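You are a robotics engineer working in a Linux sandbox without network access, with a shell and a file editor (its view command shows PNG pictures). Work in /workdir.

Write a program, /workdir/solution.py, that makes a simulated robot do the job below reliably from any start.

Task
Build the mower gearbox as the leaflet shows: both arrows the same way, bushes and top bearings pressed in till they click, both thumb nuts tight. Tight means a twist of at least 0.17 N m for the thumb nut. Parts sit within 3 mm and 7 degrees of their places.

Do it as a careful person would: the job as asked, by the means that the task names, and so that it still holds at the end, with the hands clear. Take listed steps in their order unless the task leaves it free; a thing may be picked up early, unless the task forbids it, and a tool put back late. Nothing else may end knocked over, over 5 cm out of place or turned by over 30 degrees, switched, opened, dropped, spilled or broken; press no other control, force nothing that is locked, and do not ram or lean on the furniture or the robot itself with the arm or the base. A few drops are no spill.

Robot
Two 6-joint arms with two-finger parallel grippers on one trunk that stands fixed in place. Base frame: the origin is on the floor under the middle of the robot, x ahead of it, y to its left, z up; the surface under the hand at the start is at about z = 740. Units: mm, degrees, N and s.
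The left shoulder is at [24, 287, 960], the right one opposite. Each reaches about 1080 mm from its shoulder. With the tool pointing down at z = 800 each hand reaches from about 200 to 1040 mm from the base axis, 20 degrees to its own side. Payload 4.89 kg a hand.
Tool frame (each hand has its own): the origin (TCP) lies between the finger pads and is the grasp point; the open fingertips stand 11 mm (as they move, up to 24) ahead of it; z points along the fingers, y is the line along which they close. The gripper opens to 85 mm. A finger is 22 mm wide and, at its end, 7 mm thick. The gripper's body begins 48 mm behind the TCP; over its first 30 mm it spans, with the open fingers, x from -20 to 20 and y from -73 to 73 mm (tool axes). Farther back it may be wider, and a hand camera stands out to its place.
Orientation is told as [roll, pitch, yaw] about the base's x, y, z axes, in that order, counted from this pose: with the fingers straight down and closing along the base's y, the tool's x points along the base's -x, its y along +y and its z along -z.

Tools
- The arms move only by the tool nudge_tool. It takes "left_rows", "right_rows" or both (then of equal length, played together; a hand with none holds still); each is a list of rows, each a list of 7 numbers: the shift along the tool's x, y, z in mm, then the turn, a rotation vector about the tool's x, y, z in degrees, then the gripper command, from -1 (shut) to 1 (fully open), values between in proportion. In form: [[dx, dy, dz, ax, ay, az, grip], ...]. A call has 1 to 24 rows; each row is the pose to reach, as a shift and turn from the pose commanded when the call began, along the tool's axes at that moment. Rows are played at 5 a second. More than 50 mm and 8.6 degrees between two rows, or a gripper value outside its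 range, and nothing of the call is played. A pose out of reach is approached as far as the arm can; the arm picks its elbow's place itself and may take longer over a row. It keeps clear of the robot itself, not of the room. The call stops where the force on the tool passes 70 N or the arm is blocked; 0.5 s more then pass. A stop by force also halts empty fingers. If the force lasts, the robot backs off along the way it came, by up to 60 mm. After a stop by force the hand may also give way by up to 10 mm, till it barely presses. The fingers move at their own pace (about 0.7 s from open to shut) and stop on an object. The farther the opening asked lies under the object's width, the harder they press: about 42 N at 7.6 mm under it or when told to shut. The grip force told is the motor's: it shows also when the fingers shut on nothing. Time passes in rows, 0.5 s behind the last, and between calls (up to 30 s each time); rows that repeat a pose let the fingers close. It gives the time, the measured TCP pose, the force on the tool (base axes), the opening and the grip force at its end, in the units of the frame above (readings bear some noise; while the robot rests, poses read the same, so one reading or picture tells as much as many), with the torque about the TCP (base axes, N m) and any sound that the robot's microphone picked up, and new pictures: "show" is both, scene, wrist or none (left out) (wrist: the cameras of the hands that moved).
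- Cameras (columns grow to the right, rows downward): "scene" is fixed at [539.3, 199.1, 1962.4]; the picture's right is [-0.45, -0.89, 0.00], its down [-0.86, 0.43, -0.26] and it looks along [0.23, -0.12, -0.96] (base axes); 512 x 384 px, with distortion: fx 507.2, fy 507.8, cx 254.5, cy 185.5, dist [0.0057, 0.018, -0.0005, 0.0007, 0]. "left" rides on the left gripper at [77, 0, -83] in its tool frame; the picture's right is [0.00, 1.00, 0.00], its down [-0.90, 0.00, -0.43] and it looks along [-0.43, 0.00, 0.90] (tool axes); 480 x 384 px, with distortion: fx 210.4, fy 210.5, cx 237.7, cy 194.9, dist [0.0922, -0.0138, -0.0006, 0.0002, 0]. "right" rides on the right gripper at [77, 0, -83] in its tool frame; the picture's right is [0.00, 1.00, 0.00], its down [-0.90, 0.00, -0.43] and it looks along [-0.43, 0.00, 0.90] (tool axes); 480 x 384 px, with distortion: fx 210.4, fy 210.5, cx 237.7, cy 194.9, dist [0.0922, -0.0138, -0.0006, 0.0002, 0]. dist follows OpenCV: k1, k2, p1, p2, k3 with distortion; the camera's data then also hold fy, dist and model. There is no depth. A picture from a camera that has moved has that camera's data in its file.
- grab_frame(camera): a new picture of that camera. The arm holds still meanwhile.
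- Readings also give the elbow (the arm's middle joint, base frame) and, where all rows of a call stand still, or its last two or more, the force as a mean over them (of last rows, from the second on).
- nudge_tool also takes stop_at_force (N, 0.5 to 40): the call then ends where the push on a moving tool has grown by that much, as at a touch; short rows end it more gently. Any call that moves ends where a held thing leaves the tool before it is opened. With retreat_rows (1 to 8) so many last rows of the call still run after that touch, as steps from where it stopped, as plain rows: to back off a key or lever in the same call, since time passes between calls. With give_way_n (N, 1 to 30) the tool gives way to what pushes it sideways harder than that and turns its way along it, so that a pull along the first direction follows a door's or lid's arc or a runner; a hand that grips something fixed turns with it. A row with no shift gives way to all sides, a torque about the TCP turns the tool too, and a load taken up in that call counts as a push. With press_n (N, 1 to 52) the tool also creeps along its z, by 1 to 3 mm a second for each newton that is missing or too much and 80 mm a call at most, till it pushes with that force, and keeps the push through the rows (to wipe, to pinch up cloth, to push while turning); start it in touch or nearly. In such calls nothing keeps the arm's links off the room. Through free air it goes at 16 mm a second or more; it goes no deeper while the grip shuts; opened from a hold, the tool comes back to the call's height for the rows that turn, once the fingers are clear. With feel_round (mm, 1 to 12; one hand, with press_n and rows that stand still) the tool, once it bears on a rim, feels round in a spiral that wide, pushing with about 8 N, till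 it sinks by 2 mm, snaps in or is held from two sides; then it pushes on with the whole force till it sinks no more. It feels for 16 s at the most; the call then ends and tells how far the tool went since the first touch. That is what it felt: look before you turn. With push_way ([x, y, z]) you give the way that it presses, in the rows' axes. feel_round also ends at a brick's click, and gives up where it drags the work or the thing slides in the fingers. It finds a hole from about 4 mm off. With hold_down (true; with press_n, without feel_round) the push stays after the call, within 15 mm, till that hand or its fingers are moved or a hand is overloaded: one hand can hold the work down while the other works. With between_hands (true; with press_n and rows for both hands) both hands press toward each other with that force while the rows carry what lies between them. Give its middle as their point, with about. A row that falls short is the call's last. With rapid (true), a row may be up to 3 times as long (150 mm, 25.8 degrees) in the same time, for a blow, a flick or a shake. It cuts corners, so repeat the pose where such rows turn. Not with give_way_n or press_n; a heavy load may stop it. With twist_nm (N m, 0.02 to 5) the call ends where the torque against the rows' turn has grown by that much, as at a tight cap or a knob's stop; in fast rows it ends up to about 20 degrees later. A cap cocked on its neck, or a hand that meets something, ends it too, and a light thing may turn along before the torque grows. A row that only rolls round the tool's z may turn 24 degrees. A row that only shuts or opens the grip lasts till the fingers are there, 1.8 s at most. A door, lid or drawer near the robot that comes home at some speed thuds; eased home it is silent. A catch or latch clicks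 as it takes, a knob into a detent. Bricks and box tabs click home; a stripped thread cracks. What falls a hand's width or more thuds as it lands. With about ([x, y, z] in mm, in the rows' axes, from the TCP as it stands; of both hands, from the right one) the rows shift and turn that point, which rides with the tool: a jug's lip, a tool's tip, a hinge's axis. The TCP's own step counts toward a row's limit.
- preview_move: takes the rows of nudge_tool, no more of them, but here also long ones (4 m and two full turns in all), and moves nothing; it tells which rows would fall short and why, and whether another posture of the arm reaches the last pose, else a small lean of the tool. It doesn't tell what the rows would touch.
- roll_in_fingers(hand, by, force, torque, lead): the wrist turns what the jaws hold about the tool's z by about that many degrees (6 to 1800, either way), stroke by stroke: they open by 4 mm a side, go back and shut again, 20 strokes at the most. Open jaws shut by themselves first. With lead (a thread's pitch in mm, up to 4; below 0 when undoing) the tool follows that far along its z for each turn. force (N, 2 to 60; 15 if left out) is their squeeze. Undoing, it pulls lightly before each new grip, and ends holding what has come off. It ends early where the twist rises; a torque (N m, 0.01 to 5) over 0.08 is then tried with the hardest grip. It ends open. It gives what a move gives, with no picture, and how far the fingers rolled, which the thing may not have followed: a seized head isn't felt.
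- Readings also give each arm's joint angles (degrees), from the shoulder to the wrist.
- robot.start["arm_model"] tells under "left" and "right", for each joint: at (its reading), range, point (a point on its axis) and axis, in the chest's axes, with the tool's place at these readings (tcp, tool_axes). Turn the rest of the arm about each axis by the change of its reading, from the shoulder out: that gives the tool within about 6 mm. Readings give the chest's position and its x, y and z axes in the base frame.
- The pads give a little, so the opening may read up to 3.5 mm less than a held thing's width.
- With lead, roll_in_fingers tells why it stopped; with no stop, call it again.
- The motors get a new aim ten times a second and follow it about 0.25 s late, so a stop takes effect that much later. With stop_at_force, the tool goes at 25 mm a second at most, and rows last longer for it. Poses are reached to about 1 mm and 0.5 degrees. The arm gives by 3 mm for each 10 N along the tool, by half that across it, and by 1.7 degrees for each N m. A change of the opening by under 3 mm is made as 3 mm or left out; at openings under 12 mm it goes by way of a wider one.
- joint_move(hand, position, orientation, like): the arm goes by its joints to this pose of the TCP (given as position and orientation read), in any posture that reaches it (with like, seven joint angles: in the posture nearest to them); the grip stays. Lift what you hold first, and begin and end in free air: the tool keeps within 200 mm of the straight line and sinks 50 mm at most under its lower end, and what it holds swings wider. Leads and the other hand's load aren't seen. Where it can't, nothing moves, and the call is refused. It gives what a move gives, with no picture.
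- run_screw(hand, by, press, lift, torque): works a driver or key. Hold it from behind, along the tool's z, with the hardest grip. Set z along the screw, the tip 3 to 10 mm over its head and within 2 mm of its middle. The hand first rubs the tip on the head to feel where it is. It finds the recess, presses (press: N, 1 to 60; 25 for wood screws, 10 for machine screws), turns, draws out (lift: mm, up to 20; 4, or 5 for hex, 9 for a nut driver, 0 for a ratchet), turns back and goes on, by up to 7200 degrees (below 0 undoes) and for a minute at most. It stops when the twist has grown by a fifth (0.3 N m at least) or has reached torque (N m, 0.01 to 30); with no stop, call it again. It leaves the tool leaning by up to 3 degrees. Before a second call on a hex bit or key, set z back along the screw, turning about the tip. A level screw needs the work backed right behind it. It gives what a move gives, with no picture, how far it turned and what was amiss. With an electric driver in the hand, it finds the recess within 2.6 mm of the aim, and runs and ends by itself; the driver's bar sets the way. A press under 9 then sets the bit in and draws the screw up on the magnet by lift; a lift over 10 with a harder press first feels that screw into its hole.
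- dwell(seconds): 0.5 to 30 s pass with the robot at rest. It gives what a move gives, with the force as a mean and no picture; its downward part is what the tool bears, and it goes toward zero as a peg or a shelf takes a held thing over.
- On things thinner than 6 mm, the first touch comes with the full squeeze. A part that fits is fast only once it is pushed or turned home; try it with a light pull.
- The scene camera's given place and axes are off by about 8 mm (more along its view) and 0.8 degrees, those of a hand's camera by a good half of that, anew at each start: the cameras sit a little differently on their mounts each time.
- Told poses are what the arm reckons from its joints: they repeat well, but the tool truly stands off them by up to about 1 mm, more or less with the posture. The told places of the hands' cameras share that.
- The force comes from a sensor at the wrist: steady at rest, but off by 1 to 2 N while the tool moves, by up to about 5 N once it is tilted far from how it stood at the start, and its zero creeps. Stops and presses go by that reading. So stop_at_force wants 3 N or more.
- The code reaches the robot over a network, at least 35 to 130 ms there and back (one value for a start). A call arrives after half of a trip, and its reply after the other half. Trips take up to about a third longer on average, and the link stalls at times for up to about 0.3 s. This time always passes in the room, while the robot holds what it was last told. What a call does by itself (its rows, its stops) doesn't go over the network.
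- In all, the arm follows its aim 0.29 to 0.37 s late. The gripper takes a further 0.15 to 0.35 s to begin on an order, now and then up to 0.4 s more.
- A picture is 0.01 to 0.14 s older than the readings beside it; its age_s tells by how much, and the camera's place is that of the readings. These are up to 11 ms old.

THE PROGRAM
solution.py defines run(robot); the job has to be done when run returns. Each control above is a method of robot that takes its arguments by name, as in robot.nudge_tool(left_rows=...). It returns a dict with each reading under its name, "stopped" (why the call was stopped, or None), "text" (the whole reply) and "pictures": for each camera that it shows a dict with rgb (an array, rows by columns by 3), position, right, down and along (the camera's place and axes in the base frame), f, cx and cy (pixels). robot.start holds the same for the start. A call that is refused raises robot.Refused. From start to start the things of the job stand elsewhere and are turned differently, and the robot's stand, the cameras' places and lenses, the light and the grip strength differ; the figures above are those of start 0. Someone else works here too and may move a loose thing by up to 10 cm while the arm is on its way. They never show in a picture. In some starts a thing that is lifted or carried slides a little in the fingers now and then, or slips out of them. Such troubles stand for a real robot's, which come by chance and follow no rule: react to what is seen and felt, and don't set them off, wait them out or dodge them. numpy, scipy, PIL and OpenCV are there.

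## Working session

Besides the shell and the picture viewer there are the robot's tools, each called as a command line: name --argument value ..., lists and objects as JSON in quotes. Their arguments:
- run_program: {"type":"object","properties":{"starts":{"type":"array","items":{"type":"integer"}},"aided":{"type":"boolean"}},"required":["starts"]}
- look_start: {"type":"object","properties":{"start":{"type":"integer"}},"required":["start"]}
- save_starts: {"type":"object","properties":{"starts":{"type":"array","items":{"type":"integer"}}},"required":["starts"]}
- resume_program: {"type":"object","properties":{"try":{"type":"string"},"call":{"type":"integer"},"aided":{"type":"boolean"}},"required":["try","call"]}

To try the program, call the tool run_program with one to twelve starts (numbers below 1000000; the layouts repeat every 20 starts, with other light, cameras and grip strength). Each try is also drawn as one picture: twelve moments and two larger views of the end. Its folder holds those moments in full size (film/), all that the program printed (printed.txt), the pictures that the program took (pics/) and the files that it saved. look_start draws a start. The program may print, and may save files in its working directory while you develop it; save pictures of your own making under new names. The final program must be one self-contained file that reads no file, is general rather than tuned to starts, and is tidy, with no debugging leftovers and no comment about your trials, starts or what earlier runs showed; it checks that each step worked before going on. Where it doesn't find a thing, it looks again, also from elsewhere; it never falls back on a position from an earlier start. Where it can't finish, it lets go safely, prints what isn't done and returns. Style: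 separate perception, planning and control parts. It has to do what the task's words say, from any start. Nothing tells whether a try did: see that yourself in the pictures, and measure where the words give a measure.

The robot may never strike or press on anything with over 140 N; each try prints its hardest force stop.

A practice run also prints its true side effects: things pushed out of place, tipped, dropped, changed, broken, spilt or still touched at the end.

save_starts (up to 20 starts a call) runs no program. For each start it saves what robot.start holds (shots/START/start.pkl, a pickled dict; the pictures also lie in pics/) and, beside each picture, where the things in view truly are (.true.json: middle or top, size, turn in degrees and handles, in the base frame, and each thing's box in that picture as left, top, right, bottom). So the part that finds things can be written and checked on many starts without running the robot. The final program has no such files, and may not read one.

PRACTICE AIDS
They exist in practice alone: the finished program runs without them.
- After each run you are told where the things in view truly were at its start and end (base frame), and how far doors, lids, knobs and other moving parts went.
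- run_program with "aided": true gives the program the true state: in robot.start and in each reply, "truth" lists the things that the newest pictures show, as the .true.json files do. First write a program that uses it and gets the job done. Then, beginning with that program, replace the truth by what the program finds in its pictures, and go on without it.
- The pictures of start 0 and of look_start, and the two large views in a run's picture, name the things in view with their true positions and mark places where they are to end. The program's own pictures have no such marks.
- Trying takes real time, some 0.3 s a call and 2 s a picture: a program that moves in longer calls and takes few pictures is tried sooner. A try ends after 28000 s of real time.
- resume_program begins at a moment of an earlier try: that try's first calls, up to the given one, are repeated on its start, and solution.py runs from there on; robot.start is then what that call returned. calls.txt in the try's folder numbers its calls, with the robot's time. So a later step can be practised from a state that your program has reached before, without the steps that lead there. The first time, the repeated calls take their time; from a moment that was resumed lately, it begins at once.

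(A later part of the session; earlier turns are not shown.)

```bash
cd /workdir; ls; wc -l src/*.py solution.py; cat dev/b.sh; cat dev/near.py; cat dev/log.py
```

```text
__pycache__
dev
pics
runs
shots
solution.py
src
start0
tmp
    64 src/00_head.py
   107 src/05_kit.py
   249 src/10_view.py
   235 src/12_base.py
   257 src/14_parts.py
   198 src/16_strays.py
    73 src/20_reach.py
   251 src/22_scene.py
   278 src/24_plans.py
    99 src/30_arm.py
   220 src/32_crew.py
   147 src/38_scout.py
   301 src/40_job.py
  2643 solution.py
  5122 total
#!/bin/bash
# b.sh [dev file or ''] [python line] : solution = src + dev/log.py + file + line
cd /workdir; cat src/*.py dev/log.py $1 > solution.py; echo "$2" >> solution.py; python3 -m py_compile solution.py

# forced slips near the gearbox; a lost part is skipped
NEAR = dict(p=0.6, kinds=None, due=None, seen=set(), rng=None, far=110)
_lift = Crew.lift
def _lifted(self, arm):
    if NEAR['rng'] is None: NEAR['rng'] = np.random.default_rng(int(abs(self.scene.base.place[0] * 100)))
    rng, key = NEAR['rng'], (len(self.scene.filled), arm.hold.kind.name)
    NEAR['due'] = None
    if key not in NEAR['seen'] and STEP[0] == arm.hold.kind.name and MOUNTING[0]:
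        NEAR['seen'].add(key)
        if rng.random() < (NEAR['p'] if NEAR['kinds'] is None else NEAR['kinds'].get(arm.hold.kind.name, 0)): NEAR['due'] = rng.uniform(8, NEAR['far'])
    return _lift(self, arm)
Crew.lift = _lifted
MOUNTING = [None]
_choose = Job.choose
def _chosen(self, seat):
    MOUNTING[0] = None; r = _choose(self, seat); MOUNTING[0] = self.scene.base.point(seat.along); return r
Job.choose = _chosen
_acall = Arm.call
def _slipping(self, control, **kw):
    key = f'{self.side}_rows'
    if NEAR['due'] is None or not self.hold or control != 'nudge_tool' or 'press_n' in kw or not kw.get('rapid'): return _acall(self, control, **kw)
    rows = kw[key]; place, axes = self.aim
    close = [i for i, r in enumerate(rows) if apart(place + axes @ r[:3], MOUNTING[0]) < NEAR['due']]
    if not close: return _acall(self, control, **kw)
    i, NEAR['due'] = max(close[0] - 1, 0), None
    grip = 2 * (self.hold.width + 7) / 85 - 1
    rows = [list(r) for r in (rows + rows[-1:] * 3)[:i + 4]][:24]
    for r in rows[i:]: r[6] = grip
    _acall(self, control, **{**kw, key: rows})
    self.aim_where_it_is()
    _acall(self, 'nudge_tool', **{key: [[0, 0, 0, 0, 0, 0, -1]] * 2})
    note('FORCED SLIP', self.hold.kind.name, 'foot', self.held_foot, 'w', self.width, 'local', JOB[0].scene.base.local(self.held_foot))
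    self.stopped = 'the held thing left the tool'
Arm.call = _slipping
_att = Job.attempt
def _skipping(self, name, step):
    try: _att(self, name, step)
    except Unfinished as e:
        if name in ('stock-taking', 'base', 'cover') or not hasattr(step, 'args'): raise
        seat = step.args[0]; print('SKIPPED', name, e)
        if seat.kind is BUSH or seat.kind in SHAFTS: raise
        sc = self.scene; sc.loose = [p for p in sc.loose if p not in sc.doubted and not sc.astray(p)]; sc.doubted.clear(); sc.suspected = []
        if not any(p.kind is seat.kind for p in sc.loose) or seat.kind.count > 1: LOST.append(seat.kind)
        if seat not in sc.filled: sc.filled.append(seat)
Job.attempt = _skipping
LOST = []


import pickle, time, traceback
np.set_printoptions(suppress=True, precision=2, linewidth=200, legacy='1.25')
LOG, NOTES, CLOCK, CALLS, TAG, TRUTH = [], open('notes.txt', 'w'), [0.0], [0], [None], [None]
def note(*a): print(f'[{CALLS[0]} {CLOCK[0]:.0f}]', *a, file=NOTES, flush=True)
_print = print
def print(*a, **k):
    _print(*a, **k)
    if 'file' not in k: note('PRINT', *a)
def show(p): return p and f'{p.kind.name} {p.foot.round(1)} yaw {p.yaw:.0f} tilt {p.tilt:.0f}'
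def _logged(self):
    r = self.robot.grab_frame(camera=self.side); CALLS[0] += 1; TRUTH[0] = r.get('truth')
    v = View(r['pictures'][self.side], self.camera, self.position, self.axes, self.width)
    LOG.append(dict(call=CALLS[0], side=self.side, pic={**r['pictures'][self.side], 'rgb': cv2.imencode('.png', np.asarray(r['pictures'][self.side]['rgb']))[1]}, truth=r.get('truth'), position=self.position, axes=self.axes, width=self.width, error=self.camera.error, wood=self.camera.wood,
                    hold=self.hold and (self.hold.kind.name, self.hold.middle, self.hold.tilt), step=STEP[0], tag=TAG[0]))
    if self.hold and r.get('truth'):
        t = [t for t in r['truth'] if self.hold.kind.name in t['name']]
        if t:
            t = min(t, key=lambda t: np.linalg.norm(np.array(t['centre']) - self.held_foot))
            off = (np.array(t['centre']) - self.held_foot - self.hold.kind.height / 2 * UP) @ attitude(self.pose.yaw)
            if np.linalg.norm(off) < 20: note('   truth in hand', t['name'], off, 'tilt', t['tilt'], 'SLID' * bool(np.linalg.norm(off) > 2.2 or t['tilt'] > 2))
    return v
Arm.look = _logged
STEP = ['']
_call = Arm.call
def _called(self, control, **kw):
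    f = getattr(self.robot, control)
    class R:
        Refused = self.robot.Refused
    def g(**kw):
        r = f(**kw); CALLS[0] += 1; CLOCK[0] = r['clock']; self.reply = r
        heard = re.findall(r'heard: (.*)', r['text'])
        if heard or (r['stopped'] and 'as was asked' not in r['stopped']) or 'feel_round' in kw or control != 'nudge_tool':
            note('   !!', self.side, control, r[self.side + '_position'], r[self.side + '_wrist_force'], r[self.side + '_grip_width'], heard, (r['stopped'] or '').replace('; the commanded pose is now the measured one', '')[:130], re.findall(r'fingers rolled.*', r['text']))
        return r
    real, self.robot = self.robot, R
    setattr(R, control, g)
    try: _call(self, control, **kw)
    finally: self.robot = real
Arm.call = _called
def traced(owner, name, tell):
    f = owner[name] if isinstance(owner, dict) else getattr(owner, name)
    def g(*a, **k):
        r = f(*a, **k)
        try: note(*tell(r, *a, **k))
        except Exception as e: note('trace fail', name, e)
        return r
    if isinstance(owner, dict): owner[name] = g
    else: setattr(owner, name, g)
def truth_near(kind, p):
    t = [t for t in TRUTH[0] or [] if kind.name in t['name']]
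    t = t and min(t, key=lambda t: apart(t['centre'], p))
    return t and (t['centre'], t['tilt'])
traced(globals(), 'locate_part', lambda r, v, kind, guess, *a: ('  locate', kind.name, r, 'moved', r is not None and r - guess))
traced(globals(), 'find_strays', lambda r, v, kind, last, g: ('  strays', kind.name, len(v), 'last', last, [(show(s.part), round(s.agreement, 2), round(s.score, 2)) for s in r[:3]]))
traced(globals(), 'examine', lambda r, v, guess, g: ('  examined', len(v), show(r.part), round(r.agreement, 2), round(r.score, 2), 'truth', truth_near(guess.kind, guess.foot)))
traced(globals(), 'track_rack', lambda r, v, rack: ('  rack', r, rack))
_lb = locate_body
def locate_body(views, o, guess, spread=4.0, swing=2.0, heights=(0.0,)):
    r = _lb(views, o, guess, spread, swing, heights)
    if len(heights) == 1 and STEP[0] != 'stock-taking': note('  body', r[0].place, round(r[0].yaw, 2), 'moved', r[0].place - guess.place, round(r[0].yaw - guess.yaw, 2), round(r[1].share, 2), r[1].count)
    return r
traced(globals(), 'calibrate', lambda r, views, g: ('calibrated', r, views[0].camera.error))
traced(Crew, 'pick', lambda r, c, arm, hold, foot, yaw: ('  picked', arm.side, hold.kind.name, 'yaw', round(yaw), 'tilt', hold.tilt, 'lean', round(hold.lean), 'w', arm.width, arm.force, 'tips', round(arm.hold.tips, 1)))
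traced(Crew, 'lower', lambda r, c, arm, place, yaw, end, *a: ('  lowered', round(r, 1), 'end', round(end, 1), 'yaw', round(yaw), 'F', arm.force, 'w', arm.width))
traced(Crew, 'bear_on', lambda r, c, arm, *a: ('  bears', round(r, 2), 'F', arm.force, 'w', arm.width))
traced(Crew, 'press', lambda r, c, arm, *a: ('  pressed', r, round(arm.tips_z - BENCH_Z, 2), 'F', arm.force, 'w', arm.width))
traced(Crew, 'slide', lambda r, c, frame, grasp, shift: ('  slid', grasp.arm.side, shift, 'along', grasp.along, 'tilt', grasp.hold.tilt, r))
traced(Crew, 'set_down', lambda r, c, arm, spot, yaw: ('  set down', spot, round(yaw), round(arm.pose.tilt)))
traced(Scout, 'add_missing', lambda r, s, views: ('  noted', len(views), 'missing', [k.name for k in s.scene.missing()], 'cover', s.scene.cover, 'rack', s.scene.rack, 'leaflet', s.scene.leaflet, [(p.kind.name, p.foot[:2].round().tolist()) for p in s.scene.loose]))
def save_state(self, name=None):
    sc = self.scene; fr = lambda f: f and (f.place, f.yaw)
    state = dict(scene=dict(base=fr(sc.base), cover=fr(sc.cover), rack=fr(sc.rack), leaflet=sc.leaflet, covered=sc.covered),
                 loose=[(p.kind.name, p.foot, p.yaw, p.tilt) for p in sc.loose], filled=len(sc.filled), step=STEP[0], call=CALLS[0],
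                 arms=[(a.camera.error, a.camera.wood, a.opening, a.parked) for a in self.arms])
    STATES.append(state)
STATES = []
_attempt = Job.attempt
def _attempted(self, name, step):
    STEP[0] = name; note('STEP', name, 'cpu', round(time.process_time())); JOB[0] = self
    save_state(self)
    if STOP_AT and name == STOP_AT: raise Unfinished('dev stop')
    return _attempt(self, name, step)
Job.attempt = _attempted
_sp = Scout.search_part
def _searched(self, part):
    save_state(JOB[0]); STATES[-1]['search'] = (part.kind.name, part.foot, self.scene.loose.index(part))
    return _sp(self, part)
Scout.search_part = _searched
JOB = [None]
STOP_AT = None
MAIN = [run]
def run(robot):
    try: MAIN[0](robot)
    except Exception: print(traceback.format_exc()[-900:])
    finally:
        print('clock', CLOCK[0], 'cpu', round(time.process_time()))
        pickle.dump(LOG, open('log.pkl', 'wb')); pickle.dump(STATES, open('states.pkl', 'wb'))
_exc_print = print
def print(*a, **k):
    import sys
    e = sys.exc_info()[1]
    if e is not None and not isinstance(e, (Setback, Unfinished)): _exc_print('BUG', traceback.format_exc()[-1200:])
    _exc_print(*a, **k)
_ref = Scout.take_reference
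def _reffed(self, arm, yaw):
    _ref(self, arm, yaw); REF[0] = CALLS[0]
Scout.take_reference = _reffed
REF = [None]
_chg = Scout.change
def _changed(self):
    r = _chg(self)
    if r: STATES[-1]['change'] = (REF[0], CALLS[0])
    return r
Scout.change = _changed
```

run_program --starts '[0,1,2,3,4,5]' --aided true

```text
start 0: the program crashed; ended at 282 s after 151 calls; force stops 0; side effects: gb bush1 is still touched; picture: runs/028_start0/film.png
truly, at the start (base frame, mm): gearbox base middle [877.0, -93.0, 783.0], turned 3.0 degrees; long shaft middle [873.0, 214.0, 793.0], turned -61.0 degrees; short shaft middle [893.0, 179.0, 783.0], turned -61.0 degrees; short shaft middle [912.0, 144.0, 783.0], turned -61.0 degrees; gear spacer middle [620.0, 157.0, 746.0], turned -111.0 degrees; large gear middle [759.0, 596.0, 752.0], turned -103.0 degrees; double gear middle [717.0, 454.0, 756.0], turned 126.0 degrees; small gear middle [634.0, 340.0, 750.0], turned 124.0 degrees; gearbox cover middle [918.0, -306.0, 768.0], turned 166.0 degrees; hollow dowel middle [719.0, 308.0, 751.0], turned -96.0 degrees; hollow dowel middle [979.0, 263.0, 751.0], turned -133.0 degrees; belt pulley middle [744.0, -326.0, 751.0], turned -168.0 degrees; bronze bush middle [916.0, 6.0, 749.0], turned -116.0 degrees; bronze bush middle [645.0, 90.0, 749.0], turned 92.0 degrees; bronze bush middle [741.0, 119.0, 749.0], turned 80.0 degrees; top bearing middle [736.0, -237.0, 748.0], turned 147.0 degrees
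truly, at the end (base frame, mm): gearbox base middle [749.0, -14.0, 783.0], turned 2.0 degrees; long shaft middle [873.0, 214.0, 793.0], turned -61.0 degrees; short shaft middle [893.0, 179.0, 783.0], turned -61.0 degrees; short shaft middle [912.0, 144.0, 783.0], turned -61.0 degrees; gear spacer middle [620.0, 157.0, 746.0], turned -111.0 degrees; large gear middle [759.0, 596.0, 752.0], turned -103.0 degrees; double gear middle [717.0, 454.0, 756.0], turned 126.0 degrees; small gear middle [634.0, 340.0, 750.0], turned 124.0 degrees; gearbox cover middle [918.0, -306.0, 768.0], turned 166.0 degrees; hollow dowel middle [719.0, 308.0, 751.0], turned -96.0 degrees; hollow dowel middle [979.0, 263.0, 751.0], turned -133.0 degrees; belt pulley middle [744.0, -326.0, 751.0], turned -168.0 degrees; bronze bush middle [874.0, 78.0, 749.0], turned -158.0 degrees; bronze bush middle [645.0, 90.0, 749.0], turned 92.0 degrees; bronze bush middle [741.0, 119.0, 749.0], turned 80.0 degrees; top bearing middle [736.0, -237.0, 748.0], turned 147.0 degrees
ine 2485, in note
    def note(*a): print(f'[{CALLS[0]} {CLOCK[0]:.0f}]', *a, file=NOTES, flush=True)
                  ~~~~~^^^^^^^^^^^^^^^^^^^^^^^^^^^^^^^^^^^^^^^^^^^^^^^^^^^^^^^^^^^^
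  File "solution.py", line 2583, in print
    if e is not None and not isinstance(e, (Setback, Unfinished)): _exc_print('BUG', traceback.format_exc()[-1200:])
                                                                                     ~~~~~~~~~~~~~~~~~~~~^^
    return "".join(format_exception(sys.exception(), limit=limit, chain=chain))
                   ~~~~~~~~~~~~~~~~^^^^^^^^^^^^^^^^^^^^^^^^^^^^^^^^^^^^^^^^^^^
    te = TracebackException(type(value), value, tb, limit=limit, compact=True)
    context = TracebackException(
        type(e.__context__),
    ...<6 lines>...
        max_group_depth=max_group_depth,
        _seen=_seen)
    self.stack = StackSummary._extract_from_extended_frame_gen(
                 ~~~~~~~~~~~~~~~~~~~~~~~~~~~~~~~~~~~~~~~~~~~~~^
        _walk_tb_with_full_positions(exc_traceback),
        ^^^^^^^^^^^^^^^^^^^^^^^^^^^^^^^^^^^^^^^^^^^^
        limit=limit, lookup_lines=lookup_lines,
        ^^^^^^^^^^^^^^^^^^^^^^^^^^^^^^^^^^^^^^^
        capture_locals=capture_locals)
        ^^^^^^^^^^^^^^^^^^^^^^^^^^^^^^
    f.line
    self._set_lines()
    ~~~~~~~~~~~~~~~^^
    line = linecache.getline(self.filename, lineno).rstrip()
           ~~~~~~~~~~~~~~~~~^^^^^^^^^^^^^^^^^^^^^^^
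    lines = getlines(filename, module_globals)
RecursionError: maximum recursion depth exceeded

start 1: the program crashed; ended at 236 s after 136 calls; force stops 0; side effects: gb bush2 is still touched; picture: runs/028_start1/film.png
truly, at the start (base frame, mm): gearbox base middle [816.0, -38.0, 783.0], turned -87.0 degrees; long shaft middle [1012.0, 208.0, 793.0], turned -68.0 degrees; short shaft middle [1027.0, 171.0, 783.0], turned -68.0 degrees; short shaft middle [1042.0, 134.0, 783.0], turned -68.0 degrees; gear spacer middle [911.0, 318.0, 746.0], turned -6.0 degrees; large gear middle [688.0, 194.0, 752.0], turned -9.0 degrees; double gear middle [778.0, 267.0, 756.0], turned -11.0 degrees; small gear middle [816.0, 193.0, 750.0], turned 176.0 degrees; gearbox cover middle [812.0, -407.0, 768.0], turned 66.0 degrees; hollow dowel middle [998.0, -23.0, 751.0], turned -93.0 degrees; hollow dowel middle [706.0, -75.0, 751.0], turned 30.0 degrees; belt pulley middle [852.0, -239.0, 751.0], turned -13.0 degrees; bronze bush middle [846.0, 257.0, 749.0], turned -21.0 degrees; bronze bush middle [899.0, 49.0, 749.0], turned -100.0 degrees; bronze bush middle [698.0, 26.0, 749.0], turned 49.0 degrees; top bearing middle [703.0, -114.0, 748.0], turned 18.0 degrees
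truly, at the end (base frame, mm): gearbox base middle [778.0, -2.0, 783.0], turned -87.0 degrees; long shaft middle [1012.0, 208.0, 793.0], turned -68.0 degrees; short shaft middle [1027.0, 171.0, 783.0], turned -68.0 degrees; short shaft middle [1042.0, 134.0, 783.0], turned -68.0 degrees; gear spacer middle [911.0, 318.0, 746.0], turned -6.0 degrees; large gear middle [688.0, 194.0, 752.0], turned -9.0 degrees; double gear middle [778.0, 267.0, 756.0], turned -11.0 degrees; small gear middle [816.0, 193.0, 750.0], turned 176.0 degrees; gearbox cover middle [812.0, -407.0, 768.0], turned 66.0 degrees; hollow dowel middle [998.0, -23.0, 751.0], turned -93.0 degrees; hollow dowel middle [706.0, -75.0, 751.0], turned 30.0 degrees; belt pulley middle [852.0, -239.0, 751.0], turned -13.0 degrees; bronze bush middle [846.0, 257.0, 749.0], turned -21.0 degrees; bronze bush middle [899.0, 49.0, 749.0], turned -100.0 degrees; bronze bush middle [682.0, 29.0, 749.0], turned 39.0 degrees; top bearing middle [693.0, -128.0, 748.0], turned 12.0 degrees
ine 2485, in note
    def note(*a): print(f'[{CALLS[0]} {CLOCK[0]:.0f}]', *a, file=NOTES, flush=True)
                  ~~~~~^^^^^^^^^^^^^^^^^^^^^^^^^^^^^^^^^^^^^^^^^^^^^^^^^^^^^^^^^^^^
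  File "solution.py", line 2583, in print
    if e is not None and not isinstance(e, (Setback, Unfinished)): _exc_print('BUG', traceback.format_exc()[-1200:])
                                                                                     ~~~~~~~~~~~~~~~~~~~~^^
    return "".join(format_exception(sys.exception(), limit=limit, chain=chain))
                   ~~~~~~~~~~~~~~~~^^^^^^^^^^^^^^^^^^^^^^^^^^^^^^^^^^^^^^^^^^^
    te = TracebackException(type(value), value, tb, limit=limit, compact=True)
    context = TracebackException(
        type(e.__context__),
    ...<6 lines>...
        max_group_depth=max_group_depth,
        _seen=_seen)
    self.stack = StackSummary._extract_from_extended_frame_gen(
                 ~~~~~~~~~~~~~~~~~~~~~~~~~~~~~~~~~~~~~~~~~~~~~^
        _walk_tb_with_full_positions(exc_traceback),
        ^^^^^^^^^^^^^^^^^^^^^^^^^^^^^^^^^^^^^^^^^^^^
        limit=limit, lookup_lines=lookup_lines,
        ^^^^^^^^^^^^^^^^^^^^^^^^^^^^^^^^^^^^^^^
        capture_locals=capture_locals)
        ^^^^^^^^^^^^^^^^^^^^^^^^^^^^^^
    f.line
    self._set_lines()
    ~~~~~~~~~~~~~~~^^
    line = linecache.getline(self.filename, lineno).rstrip()
           ~~~~~~~~~~~~~~~~~^^^^^^^^^^^^^^^^^^^^^^^
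    lines = getlines(filename, module_globals)
RecursionError: maximum recursion depth exceeded

start 2: the program crashed; ended at 246 s after 138 calls; force stops 0; side effects: gb bush0 is still touched; picture: runs/028_start2/film.png
truly, at the start (base frame, mm): gearbox base middle [932.0, -42.0, 783.0], turned 62.0 degrees; long shaft middle [930.0, 230.0, 793.0], turned -97.0 degrees; short shaft middle [925.0, 190.0, 783.0], turned -97.0 degrees; short shaft middle [920.0, 151.0, 783.0], turned -97.0 degrees; gear spacer middle [860.0, 245.0, 746.0], turned -55.0 degrees; large gear middle [689.0, 237.0, 752.0], turned 73.0 degrees; double gear middle [1046.0, 270.0, 756.0], turned -92.0 degrees; small gear middle [801.0, 184.0, 750.0], turned -154.0 degrees; gearbox cover middle [949.0, -367.0, 768.0], turned -67.0 degrees; hollow dowel middle [637.0, 117.0, 751.0], turned -95.0 degrees; hollow dowel middle [794.0, -22.0, 751.0], turned 149.0 degrees; belt pulley middle [738.0, -460.0, 751.0], turned 23.0 degrees; bronze bush middle [806.0, 262.0, 749.0], turned 129.0 degrees; bronze bush middle [794.0, 400.0, 749.0], turned 129.0 degrees; bronze bush middle [768.0, 326.0, 749.0], turned 63.0 degrees; top bearing middle [783.0, 74.0, 748.0], turned 149.0 degrees
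truly, at the end (base frame, mm): gearbox base middle [789.0, -57.0, 783.0], turned 59.0 degrees; long shaft middle [930.0, 230.0, 793.0], turned -97.0 degrees; short shaft middle [925.0, 190.0, 783.0], turned -97.0 degrees; short shaft middle [920.0, 151.0, 783.0], turned -97.0 degrees; gear spacer middle [860.0, 245.0, 746.0], turned -55.0 degrees; large gear middle [689.0, 237.0, 752.0], turned 73.0 degrees; double gear middle [1046.0, 270.0, 756.0], turned -92.0 degrees; small gear middle [801.0, 184.0, 750.0], turned -154.0 degrees; gearbox cover middle [949.0, -367.0, 768.0], turned -67.0 degrees; hollow dowel middle [637.0, 117.0, 751.0], turned -95.0 degrees; hollow dowel middle [728.0, 18.0, 751.0], turned 144.0 degrees; belt pulley middle [738.0, -460.0, 751.0], turned 23.0 degrees; bronze bush middle [806.0, 263.0, 749.0], turned 130.0 degrees; bronze bush middle [794.0, 400.0, 749.0], turned 129.0 degrees; bronze bush middle [768.0, 326.0, 749.0], turned 63.0 degrees; top bearing middle [752.0, 78.0, 748.0], turned 140.0 degrees
ine 2485, in note
    def note(*a): print(f'[{CALLS[0]} {CLOCK[0]:.0f}]', *a, file=NOTES, flush=True)
                  ~~~~~^^^^^^^^^^^^^^^^^^^^^^^^^^^^^^^^^^^^^^^^^^^^^^^^^^^^^^^^^^^^
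  File "solution.py", line 2583, in print
    if e is not None and not isinstance(e, (Setback, Unfinished)): _exc_print('BUG', traceback.format_exc()[-1200:])
                                                                                     ~~~~~~~~~~~~~~~~~~~~^^
    return "".join(format_exception(sys.exception(), limit=limit, chain=chain))
                   ~~~~~~~~~~~~~~~~^^^^^^^^^^^^^^^^^^^^^^^^^^^^^^^^^^^^^^^^^^^
    te = TracebackException(type(value), value, tb, limit=limit, compact=True)
    context = TracebackException(
        type(e.__context__),
    ...<6 lines>...
        max_group_depth=max_group_depth,
        _seen=_seen)
    self.stack = StackSummary._extract_from_extended_frame_gen(
                 ~~~~~~~~~~~~~~~~~~~~~~~~~~~~~~~~~~~~~~~~~~~~~^
        _walk_tb_with_full_positions(exc_traceback),
        ^^^^^^^^^^^^^^^^^^^^^^^^^^^^^^^^^^^^^^^^^^^^
        limit=limit, lookup_lines=lookup_lines,
        ^^^^^^^^^^^^^^^^^^^^^^^^^^^^^^^^^^^^^^^
        capture_locals=capture_locals)
        ^^^^^^^^^^^^^^^^^^^^^^^^^^^^^^
    f.line
    self._set_lines()
    ~~~~~~~~~~~~~~~^^
    line = linecache.getline(self.filename, lineno).rstrip()
           ~~~~~~~~~~~~~~~~~^^^^^^^^^^^^^^^^^^^^^^^
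    lines = getlines(filename, module_globals)
RecursionError: maximum recursion depth exceeded

start 3: the program crashed; ended at 250 s after 148 calls; force stops 0; side effects: gb bush0 is still touched; picture: runs/028_start3/film.png
truly, at the start (base frame, mm): gearbox base middle [844.0, -40.0, 783.0], turned -95.0 degrees; long shaft middle [941.0, 252.0, 793.0], turned -95.0 degrees; short shaft middle [938.0, 212.0, 783.0], turned -95.0 degrees; short shaft middle [934.0, 172.0, 783.0], turned -95.0 degrees; gear spacer middle [895.0, 331.0, 746.0], turned 146.0 degrees; large gear middle [687.0, 43.0, 752.0], turned -5.0 degrees; double gear middle [747.0, 241.0, 756.0], turned -25.0 degrees; small gear middle [843.0, 311.0, 750.0], turned 65.0 degrees; gearbox cover middle [927.0, -311.0, 768.0], turned -90.0 degrees; hollow dowel middle [750.0, 41.0, 751.0], turned -47.0 degrees; hollow dowel middle [873.0, 236.0, 751.0], turned 37.0 degrees; belt pulley middle [715.0, -130.0, 751.0], turned 5.0 degrees; bronze bush middle [817.0, 179.0, 749.0], turned 97.0 degrees; bronze bush middle [941.0, 19.0, 749.0], turned 13.0 degrees; bronze bush middle [668.0, -62.0, 749.0], turned 175.0 degrees; top bearing middle [725.0, -362.0, 748.0], turned -62.0 degrees
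truly, at the end (base frame, mm): gearbox base middle [774.0, -21.0, 783.0], turned -95.0 degrees; long shaft middle [941.0, 252.0, 793.0], turned -95.0 degrees; short shaft middle [938.0, 212.0, 783.0], turned -95.0 degrees; short shaft middle [934.0, 172.0, 783.0], turned -95.0 degrees; gear spacer middle [895.0, 331.0, 746.0], turned 146.0 degrees; large gear middle [668.0, 41.0, 752.0], turned -13.0 degrees; double gear middle [747.0, 241.0, 756.0], turned -25.0 degrees; small gear middle [843.0, 311.0, 750.0], turned 65.0 degrees; gearbox cover middle [927.0, -311.0, 768.0], turned -90.0 degrees; hollow dowel middle [752.0, 137.0, 751.0], turned -52.0 degrees; hollow dowel middle [873.0, 236.0, 751.0], turned 37.0 degrees; belt pulley middle [668.0, -163.0, 751.0], turned -2.0 degrees; bronze bush middle [817.0, 179.0, 749.0], turned 97.0 degrees; bronze bush middle [941.0, 19.0, 749.0], turned 13.0 degrees; bronze bush middle [668.0, -62.0, 749.0], turned 175.0 degrees; top bearing middle [725.0, -362.0, 748.0], turned -62.0 degrees
ine 2485, in note
    def note(*a): print(f'[{CALLS[0]} {CLOCK[0]:.0f}]', *a, file=NOTES, flush=True)
                  ~~~~~^^^^^^^^^^^^^^^^^^^^^^^^^^^^^^^^^^^^^^^^^^^^^^^^^^^^^^^^^^^^
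  File "solution.py", line 2583, in print
    if e is not None and not isinstance(e, (Setback, Unfinished)): _exc_print('BUG', traceback.format_exc()[-1200:])
                                                                                     ~~~~~~~~~~~~~~~~~~~~^^
    return "".join(format_exception(sys.exception(), limit=limit, chain=chain))
                   ~~~~~~~~~~~~~~~~^^^^^^^^^^^^^^^^^^^^^^^^^^^^^^^^^^^^^^^^^^^
    te = TracebackException(type(value), value, tb, limit=limit, compact=True)
    context = TracebackException(
        type(e.__context__),
    ...<6 lines>...
        max_group_depth=max_group_depth,
        _seen=_seen)
    self.stack = StackSummary._extract_from_extended_frame_gen(
                 ~~~~~~~~~~~~~~~~~~~~~~~~~~~~~~~~~~~~~~~~~~~~~^
        _walk_tb_with_full_positions(exc_traceback),
        ^^^^^^^^^^^^^^^^^^^^^^^^^^^^^^^^^^^^^^^^^^^^
        limit=limit, lookup_lines=lookup_lines,
        ^^^^^^^^^^^^^^^^^^^^^^^^^^^^^^^^^^^^^^^
        capture_locals=capture_locals)
        ^^^^^^^^^^^^^^^^^^^^^^^^^^^^^^
    f.line
    self._set_lines()
    ~~~~~~~~~~~~~~~^^
    line = linecache.getline(self.filename, lineno).rstrip()
           ~~~~~~~~~~~~~~~~~^^^^^^^^^^^^^^^^^^^^^^^
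    lines = getlines(filename, module_globals)
RecursionError: maximum recursion depth exceeded

start 4: the program crashed; ended at 219 s after 125 calls; force stops 0; side effects: gb bush2 is still touched; picture: runs/028_start4/film.png
truly, at the start (base frame, mm): gearbox base middle [898.0, -29.0, 783.0], turned -123.0 degrees; long shaft middle [895.0, 229.0, 793.0], turned -80.0 degrees; short shaft middle [902.0, 190.0, 783.0], turned -80.0 degrees; short shaft middle [909.0, 151.0, 783.0], turned -80.0 degrees; gear spacer middle [739.0, 326.0, 746.0], turned 49.0 degrees; large gear middle [718.0, -8.0, 752.0], turned -106.0 degrees; double gear middle [773.0, 248.0, 756.0], turned -157.0 degrees; small gear middle [817.0, 341.0, 750.0], turned 176.0 degrees; gearbox cover middle [867.0, -327.0, 768.0], turned -1.0 degrees; hollow dowel middle [610.0, 67.0, 751.0], turned 111.0 degrees; hollow dowel middle [933.0, 286.0, 751.0], turned -121.0 degrees; belt pulley middle [719.0, -416.0, 751.0], turned -100.0 degrees; bronze bush middle [991.0, 310.0, 749.0], turned 129.0 degrees; bronze bush middle [741.0, 446.0, 749.0], turned 53.0 degrees; bronze bush middle [665.0, 75.0, 749.0], turned -54.0 degrees; top bearing middle [654.0, -401.0, 748.0], turned 104.0 degrees
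truly, at the end (base frame, mm): gearbox base middle [735.0, 20.0, 783.0], turned -124.0 degrees; long shaft middle [895.0, 229.0, 793.0], turned -80.0 degrees; short shaft middle [902.0, 190.0, 783.0], turned -80.0 degrees; short shaft middle [909.0, 151.0, 783.0], turned -80.0 degrees; gear spacer middle [739.0, 326.0, 746.0], turned 49.0 degrees; large gear middle [705.0, 174.0, 752.0], turned -104.0 degrees; double gear middle [773.0, 248.0, 756.0], turned -157.0 degrees; small gear middle [817.0, 341.0, 750.0], turned 176.0 degrees; gearbox cover middle [867.0, -327.0, 768.0], turned -1.0 degrees; hollow dowel middle [610.0, 67.0, 751.0], turned 111.0 degrees; hollow dowel middle [933.0, 286.0, 751.0], turned -121.0 degrees; belt pulley middle [719.0, -416.0, 751.0], turned -100.0 degrees; bronze bush middle [991.0, 310.0, 749.0], turned 129.0 degrees; bronze bush middle [741.0, 446.0, 749.0], turned 53.0 degrees; bronze bush middle [665.0, 75.0, 749.0], turned -47.0 degrees; top bearing middle [654.0, -401.0, 748.0], turned 104.0 degrees
ine 2485, in note
    def note(*a): print(f'[{CALLS[0]} {CLOCK[0]:.0f}]', *a, file=NOTES, flush=True)
                  ~~~~~^^^^^^^^^^^^^^^^^^^^^^^^^^^^^^^^^^^^^^^^^^^^^^^^^^^^^^^^^^^^
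  File "solution.py", line 2583, in print
    if e is not None and not isinstance(e, (Setback, Unfinished)): _exc_print('BUG', traceback.format_exc()[-1200:])
                                                                                     ~~~~~~~~~~~~~~~~~~~~^^
    return "".join(format_exception(sys.exception(), limit=limit, chain=chain))
                   ~~~~~~~~~~~~~~~~^^^^^^^^^^^^^^^^^^^^^^^^^^^^^^^^^^^^^^^^^^^
    te = TracebackException(type(value), value, tb, limit=limit, compact=True)
    context = TracebackException(
        type(e.__context__),
    ...<6 lines>...
        max_group_depth=max_group_depth,
        _seen=_seen)
    self.stack = StackSummary._extract_from_extended_frame_gen(
                 ~~~~~~~~~~~~~~~~~~~~~~~~~~~~~~~~~~~~~~~~~~~~~^
        _walk_tb_with_full_positions(exc_traceback),
        ^^^^^^^^^^^^^^^^^^^^^^^^^^^^^^^^^^^^^^^^^^^^
        limit=limit, lookup_lines=lookup_lines,
        ^^^^^^^^^^^^^^^^^^^^^^^^^^^^^^^^^^^^^^^
        capture_locals=capture_locals)
        ^^^^^^^^^^^^^^^^^^^^^^^^^^^^^^
    f.line
    self._set_lines()
    ~~~~~~~~~~~~~~~^^
    line = linecache.getline(self.filename, lineno).rstrip()
           ~~~~~~~~~~~~~~~~~^^^^^^^^^^^^^^^^^^^^^^^
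    lines = getlines(filename, module_globals)
RecursionError: maximum recursion depth exceeded

start 5: the program crashed; ended at 195 s after 112 calls; force stops 0; side effects: gb bush2 is still touched; picture: runs/028_start5/film.png
truly, at the start (base frame, mm): gearbox base middle [814.0, -8.0, 783.0], turned 179.0 degrees; long shaft middle [920.0, 190.0, 793.0], turned -90.0 degrees; short shaft middle [920.0, 150.0, 783.0], turned -90.0 degrees; short shaft middle [920.0, 110.0, 783.0], turned -90.0 degrees; gear spacer middle [995.0, 64.0, 746.0], turned -126.0 degrees; large gear middle [973.0, 314.0, 752.0], turned -176.0 degrees; double gear middle [721.0, 319.0, 756.0], turned 128.0 degrees; small gear middle [1007.0, 164.0, 750.0], turned 40.0 degrees; gearbox cover middle [828.0, -316.0, 768.0], turned 92.0 degrees; hollow dowel middle [859.0, -106.0, 751.0], turned -15.0 degrees; hollow dowel middle [907.0, -196.0, 751.0], turned 40.0 degrees; belt pulley middle [746.0, -539.0, 751.0], turned 74.0 degrees; bronze bush middle [677.0, -245.0, 749.0], turned 150.0 degrees; bronze bush middle [894.0, 274.0, 749.0], turned 79.0 degrees; bronze bush middle [744.0, 96.0, 749.0], turned 70.0 degrees; top bearing middle [929.0, -255.0, 748.0], turned -19.0 degrees
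truly, at the end (base frame, mm): gearbox base middle [751.0, 3.0, 783.0], turned 180.0 degrees; long shaft middle [920.0, 190.0, 793.0], turned -90.0 degrees; short shaft middle [920.0, 150.0, 783.0], turned -90.0 degrees; short shaft middle [920.0, 110.0, 783.0], turned -90.0 degrees; gear spacer middle [995.0, 64.0, 746.0], turned -126.0 degrees; large gear middle [973.0, 314.0, 752.0], turned -176.0 degrees; small gear middle [1007.0, 164.0, 750.0], turned 40.0 degrees; gearbox cover middle [828.0, -316.0, 768.0], turned 92.0 degrees; hollow dowel middle [859.0, -106.0, 751.0], turned -15.0 degrees; hollow dowel middle [907.0, -196.0, 751.0], turned 40.0 degrees; belt pulley middle [746.0, -539.0, 751.0], turned 74.0 degrees; bronze bush middle [677.0, -245.0, 749.0], turned 150.0 degrees; bronze bush middle [894.0, 274.0, 749.0], turned 79.0 degrees; bronze bush middle [744.0, 96.0, 749.0], turned 70.0 degrees; top bearing middle [929.0, -255.0, 748.0], turned -19.0 degrees; top bearing middle [917.0, -377.0, 748.0], turned 58.0 degrees
ine 2485, in note
    def note(*a): print(f'[{CALLS[0]} {CLOCK[0]:.0f}]', *a, file=NOTES, flush=True)
                  ~~~~~^^^^^^^^^^^^^^^^^^^^^^^^^^^^^^^^^^^^^^^^^^^^^^^^^^^^^^^^^^^^
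  File "solution.py", line 2583, in print
    if e is not None and not isinstance(e, (Setback, Unfinished)): _exc_print('BUG', traceback.format_exc()[-1200:])
                                                                                     ~~~~~~~~~~~~~~~~~~~~^^
    return "".join(format_exception(sys.exception(), limit=limit, chain=chain))
                   ~~~~~~~~~~~~~~~~^^^^^^^^^^^^^^^^^^^^^^^^^^^^^^^^^^^^^^^^^^^
    te = TracebackException(type(value), value, tb, limit=limit, compact=True)
    context = TracebackException(
        type(e.__context__),
    ...<6 lines>...
        max_group_depth=max_group_depth,
        _seen=_seen)
    self.stack = StackSummary._extract_from_extended_frame_gen(
                 ~~~~~~~~~~~~~~~~~~~~~~~~~~~~~~~~~~~~~~~~~~~~~^
        _walk_tb_with_full_positions(exc_traceback),
        ^^^^^^^^^^^^^^^^^^^^^^^^^^^^^^^^^^^^^^^^^^^^
        limit=limit, lookup_lines=lookup_lines,
        ^^^^^^^^^^^^^^^^^^^^^^^^^^^^^^^^^^^^^^^
        capture_locals=capture_locals)
        ^^^^^^^^^^^^^^^^^^^^^^^^^^^^^^
    f.line
    self._set_lines()
    ~~~~~~~~~~~~~~~^^
    line = linecache.getline(self.filename, lineno).rstrip()
           ~~~~~~~~~~~~~~~~~^^^^^^^^^^^^^^^^^^^^^^^
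    lines = getlines(filename, module_globals)
RecursionError: maximum recursion depth exceeded
```

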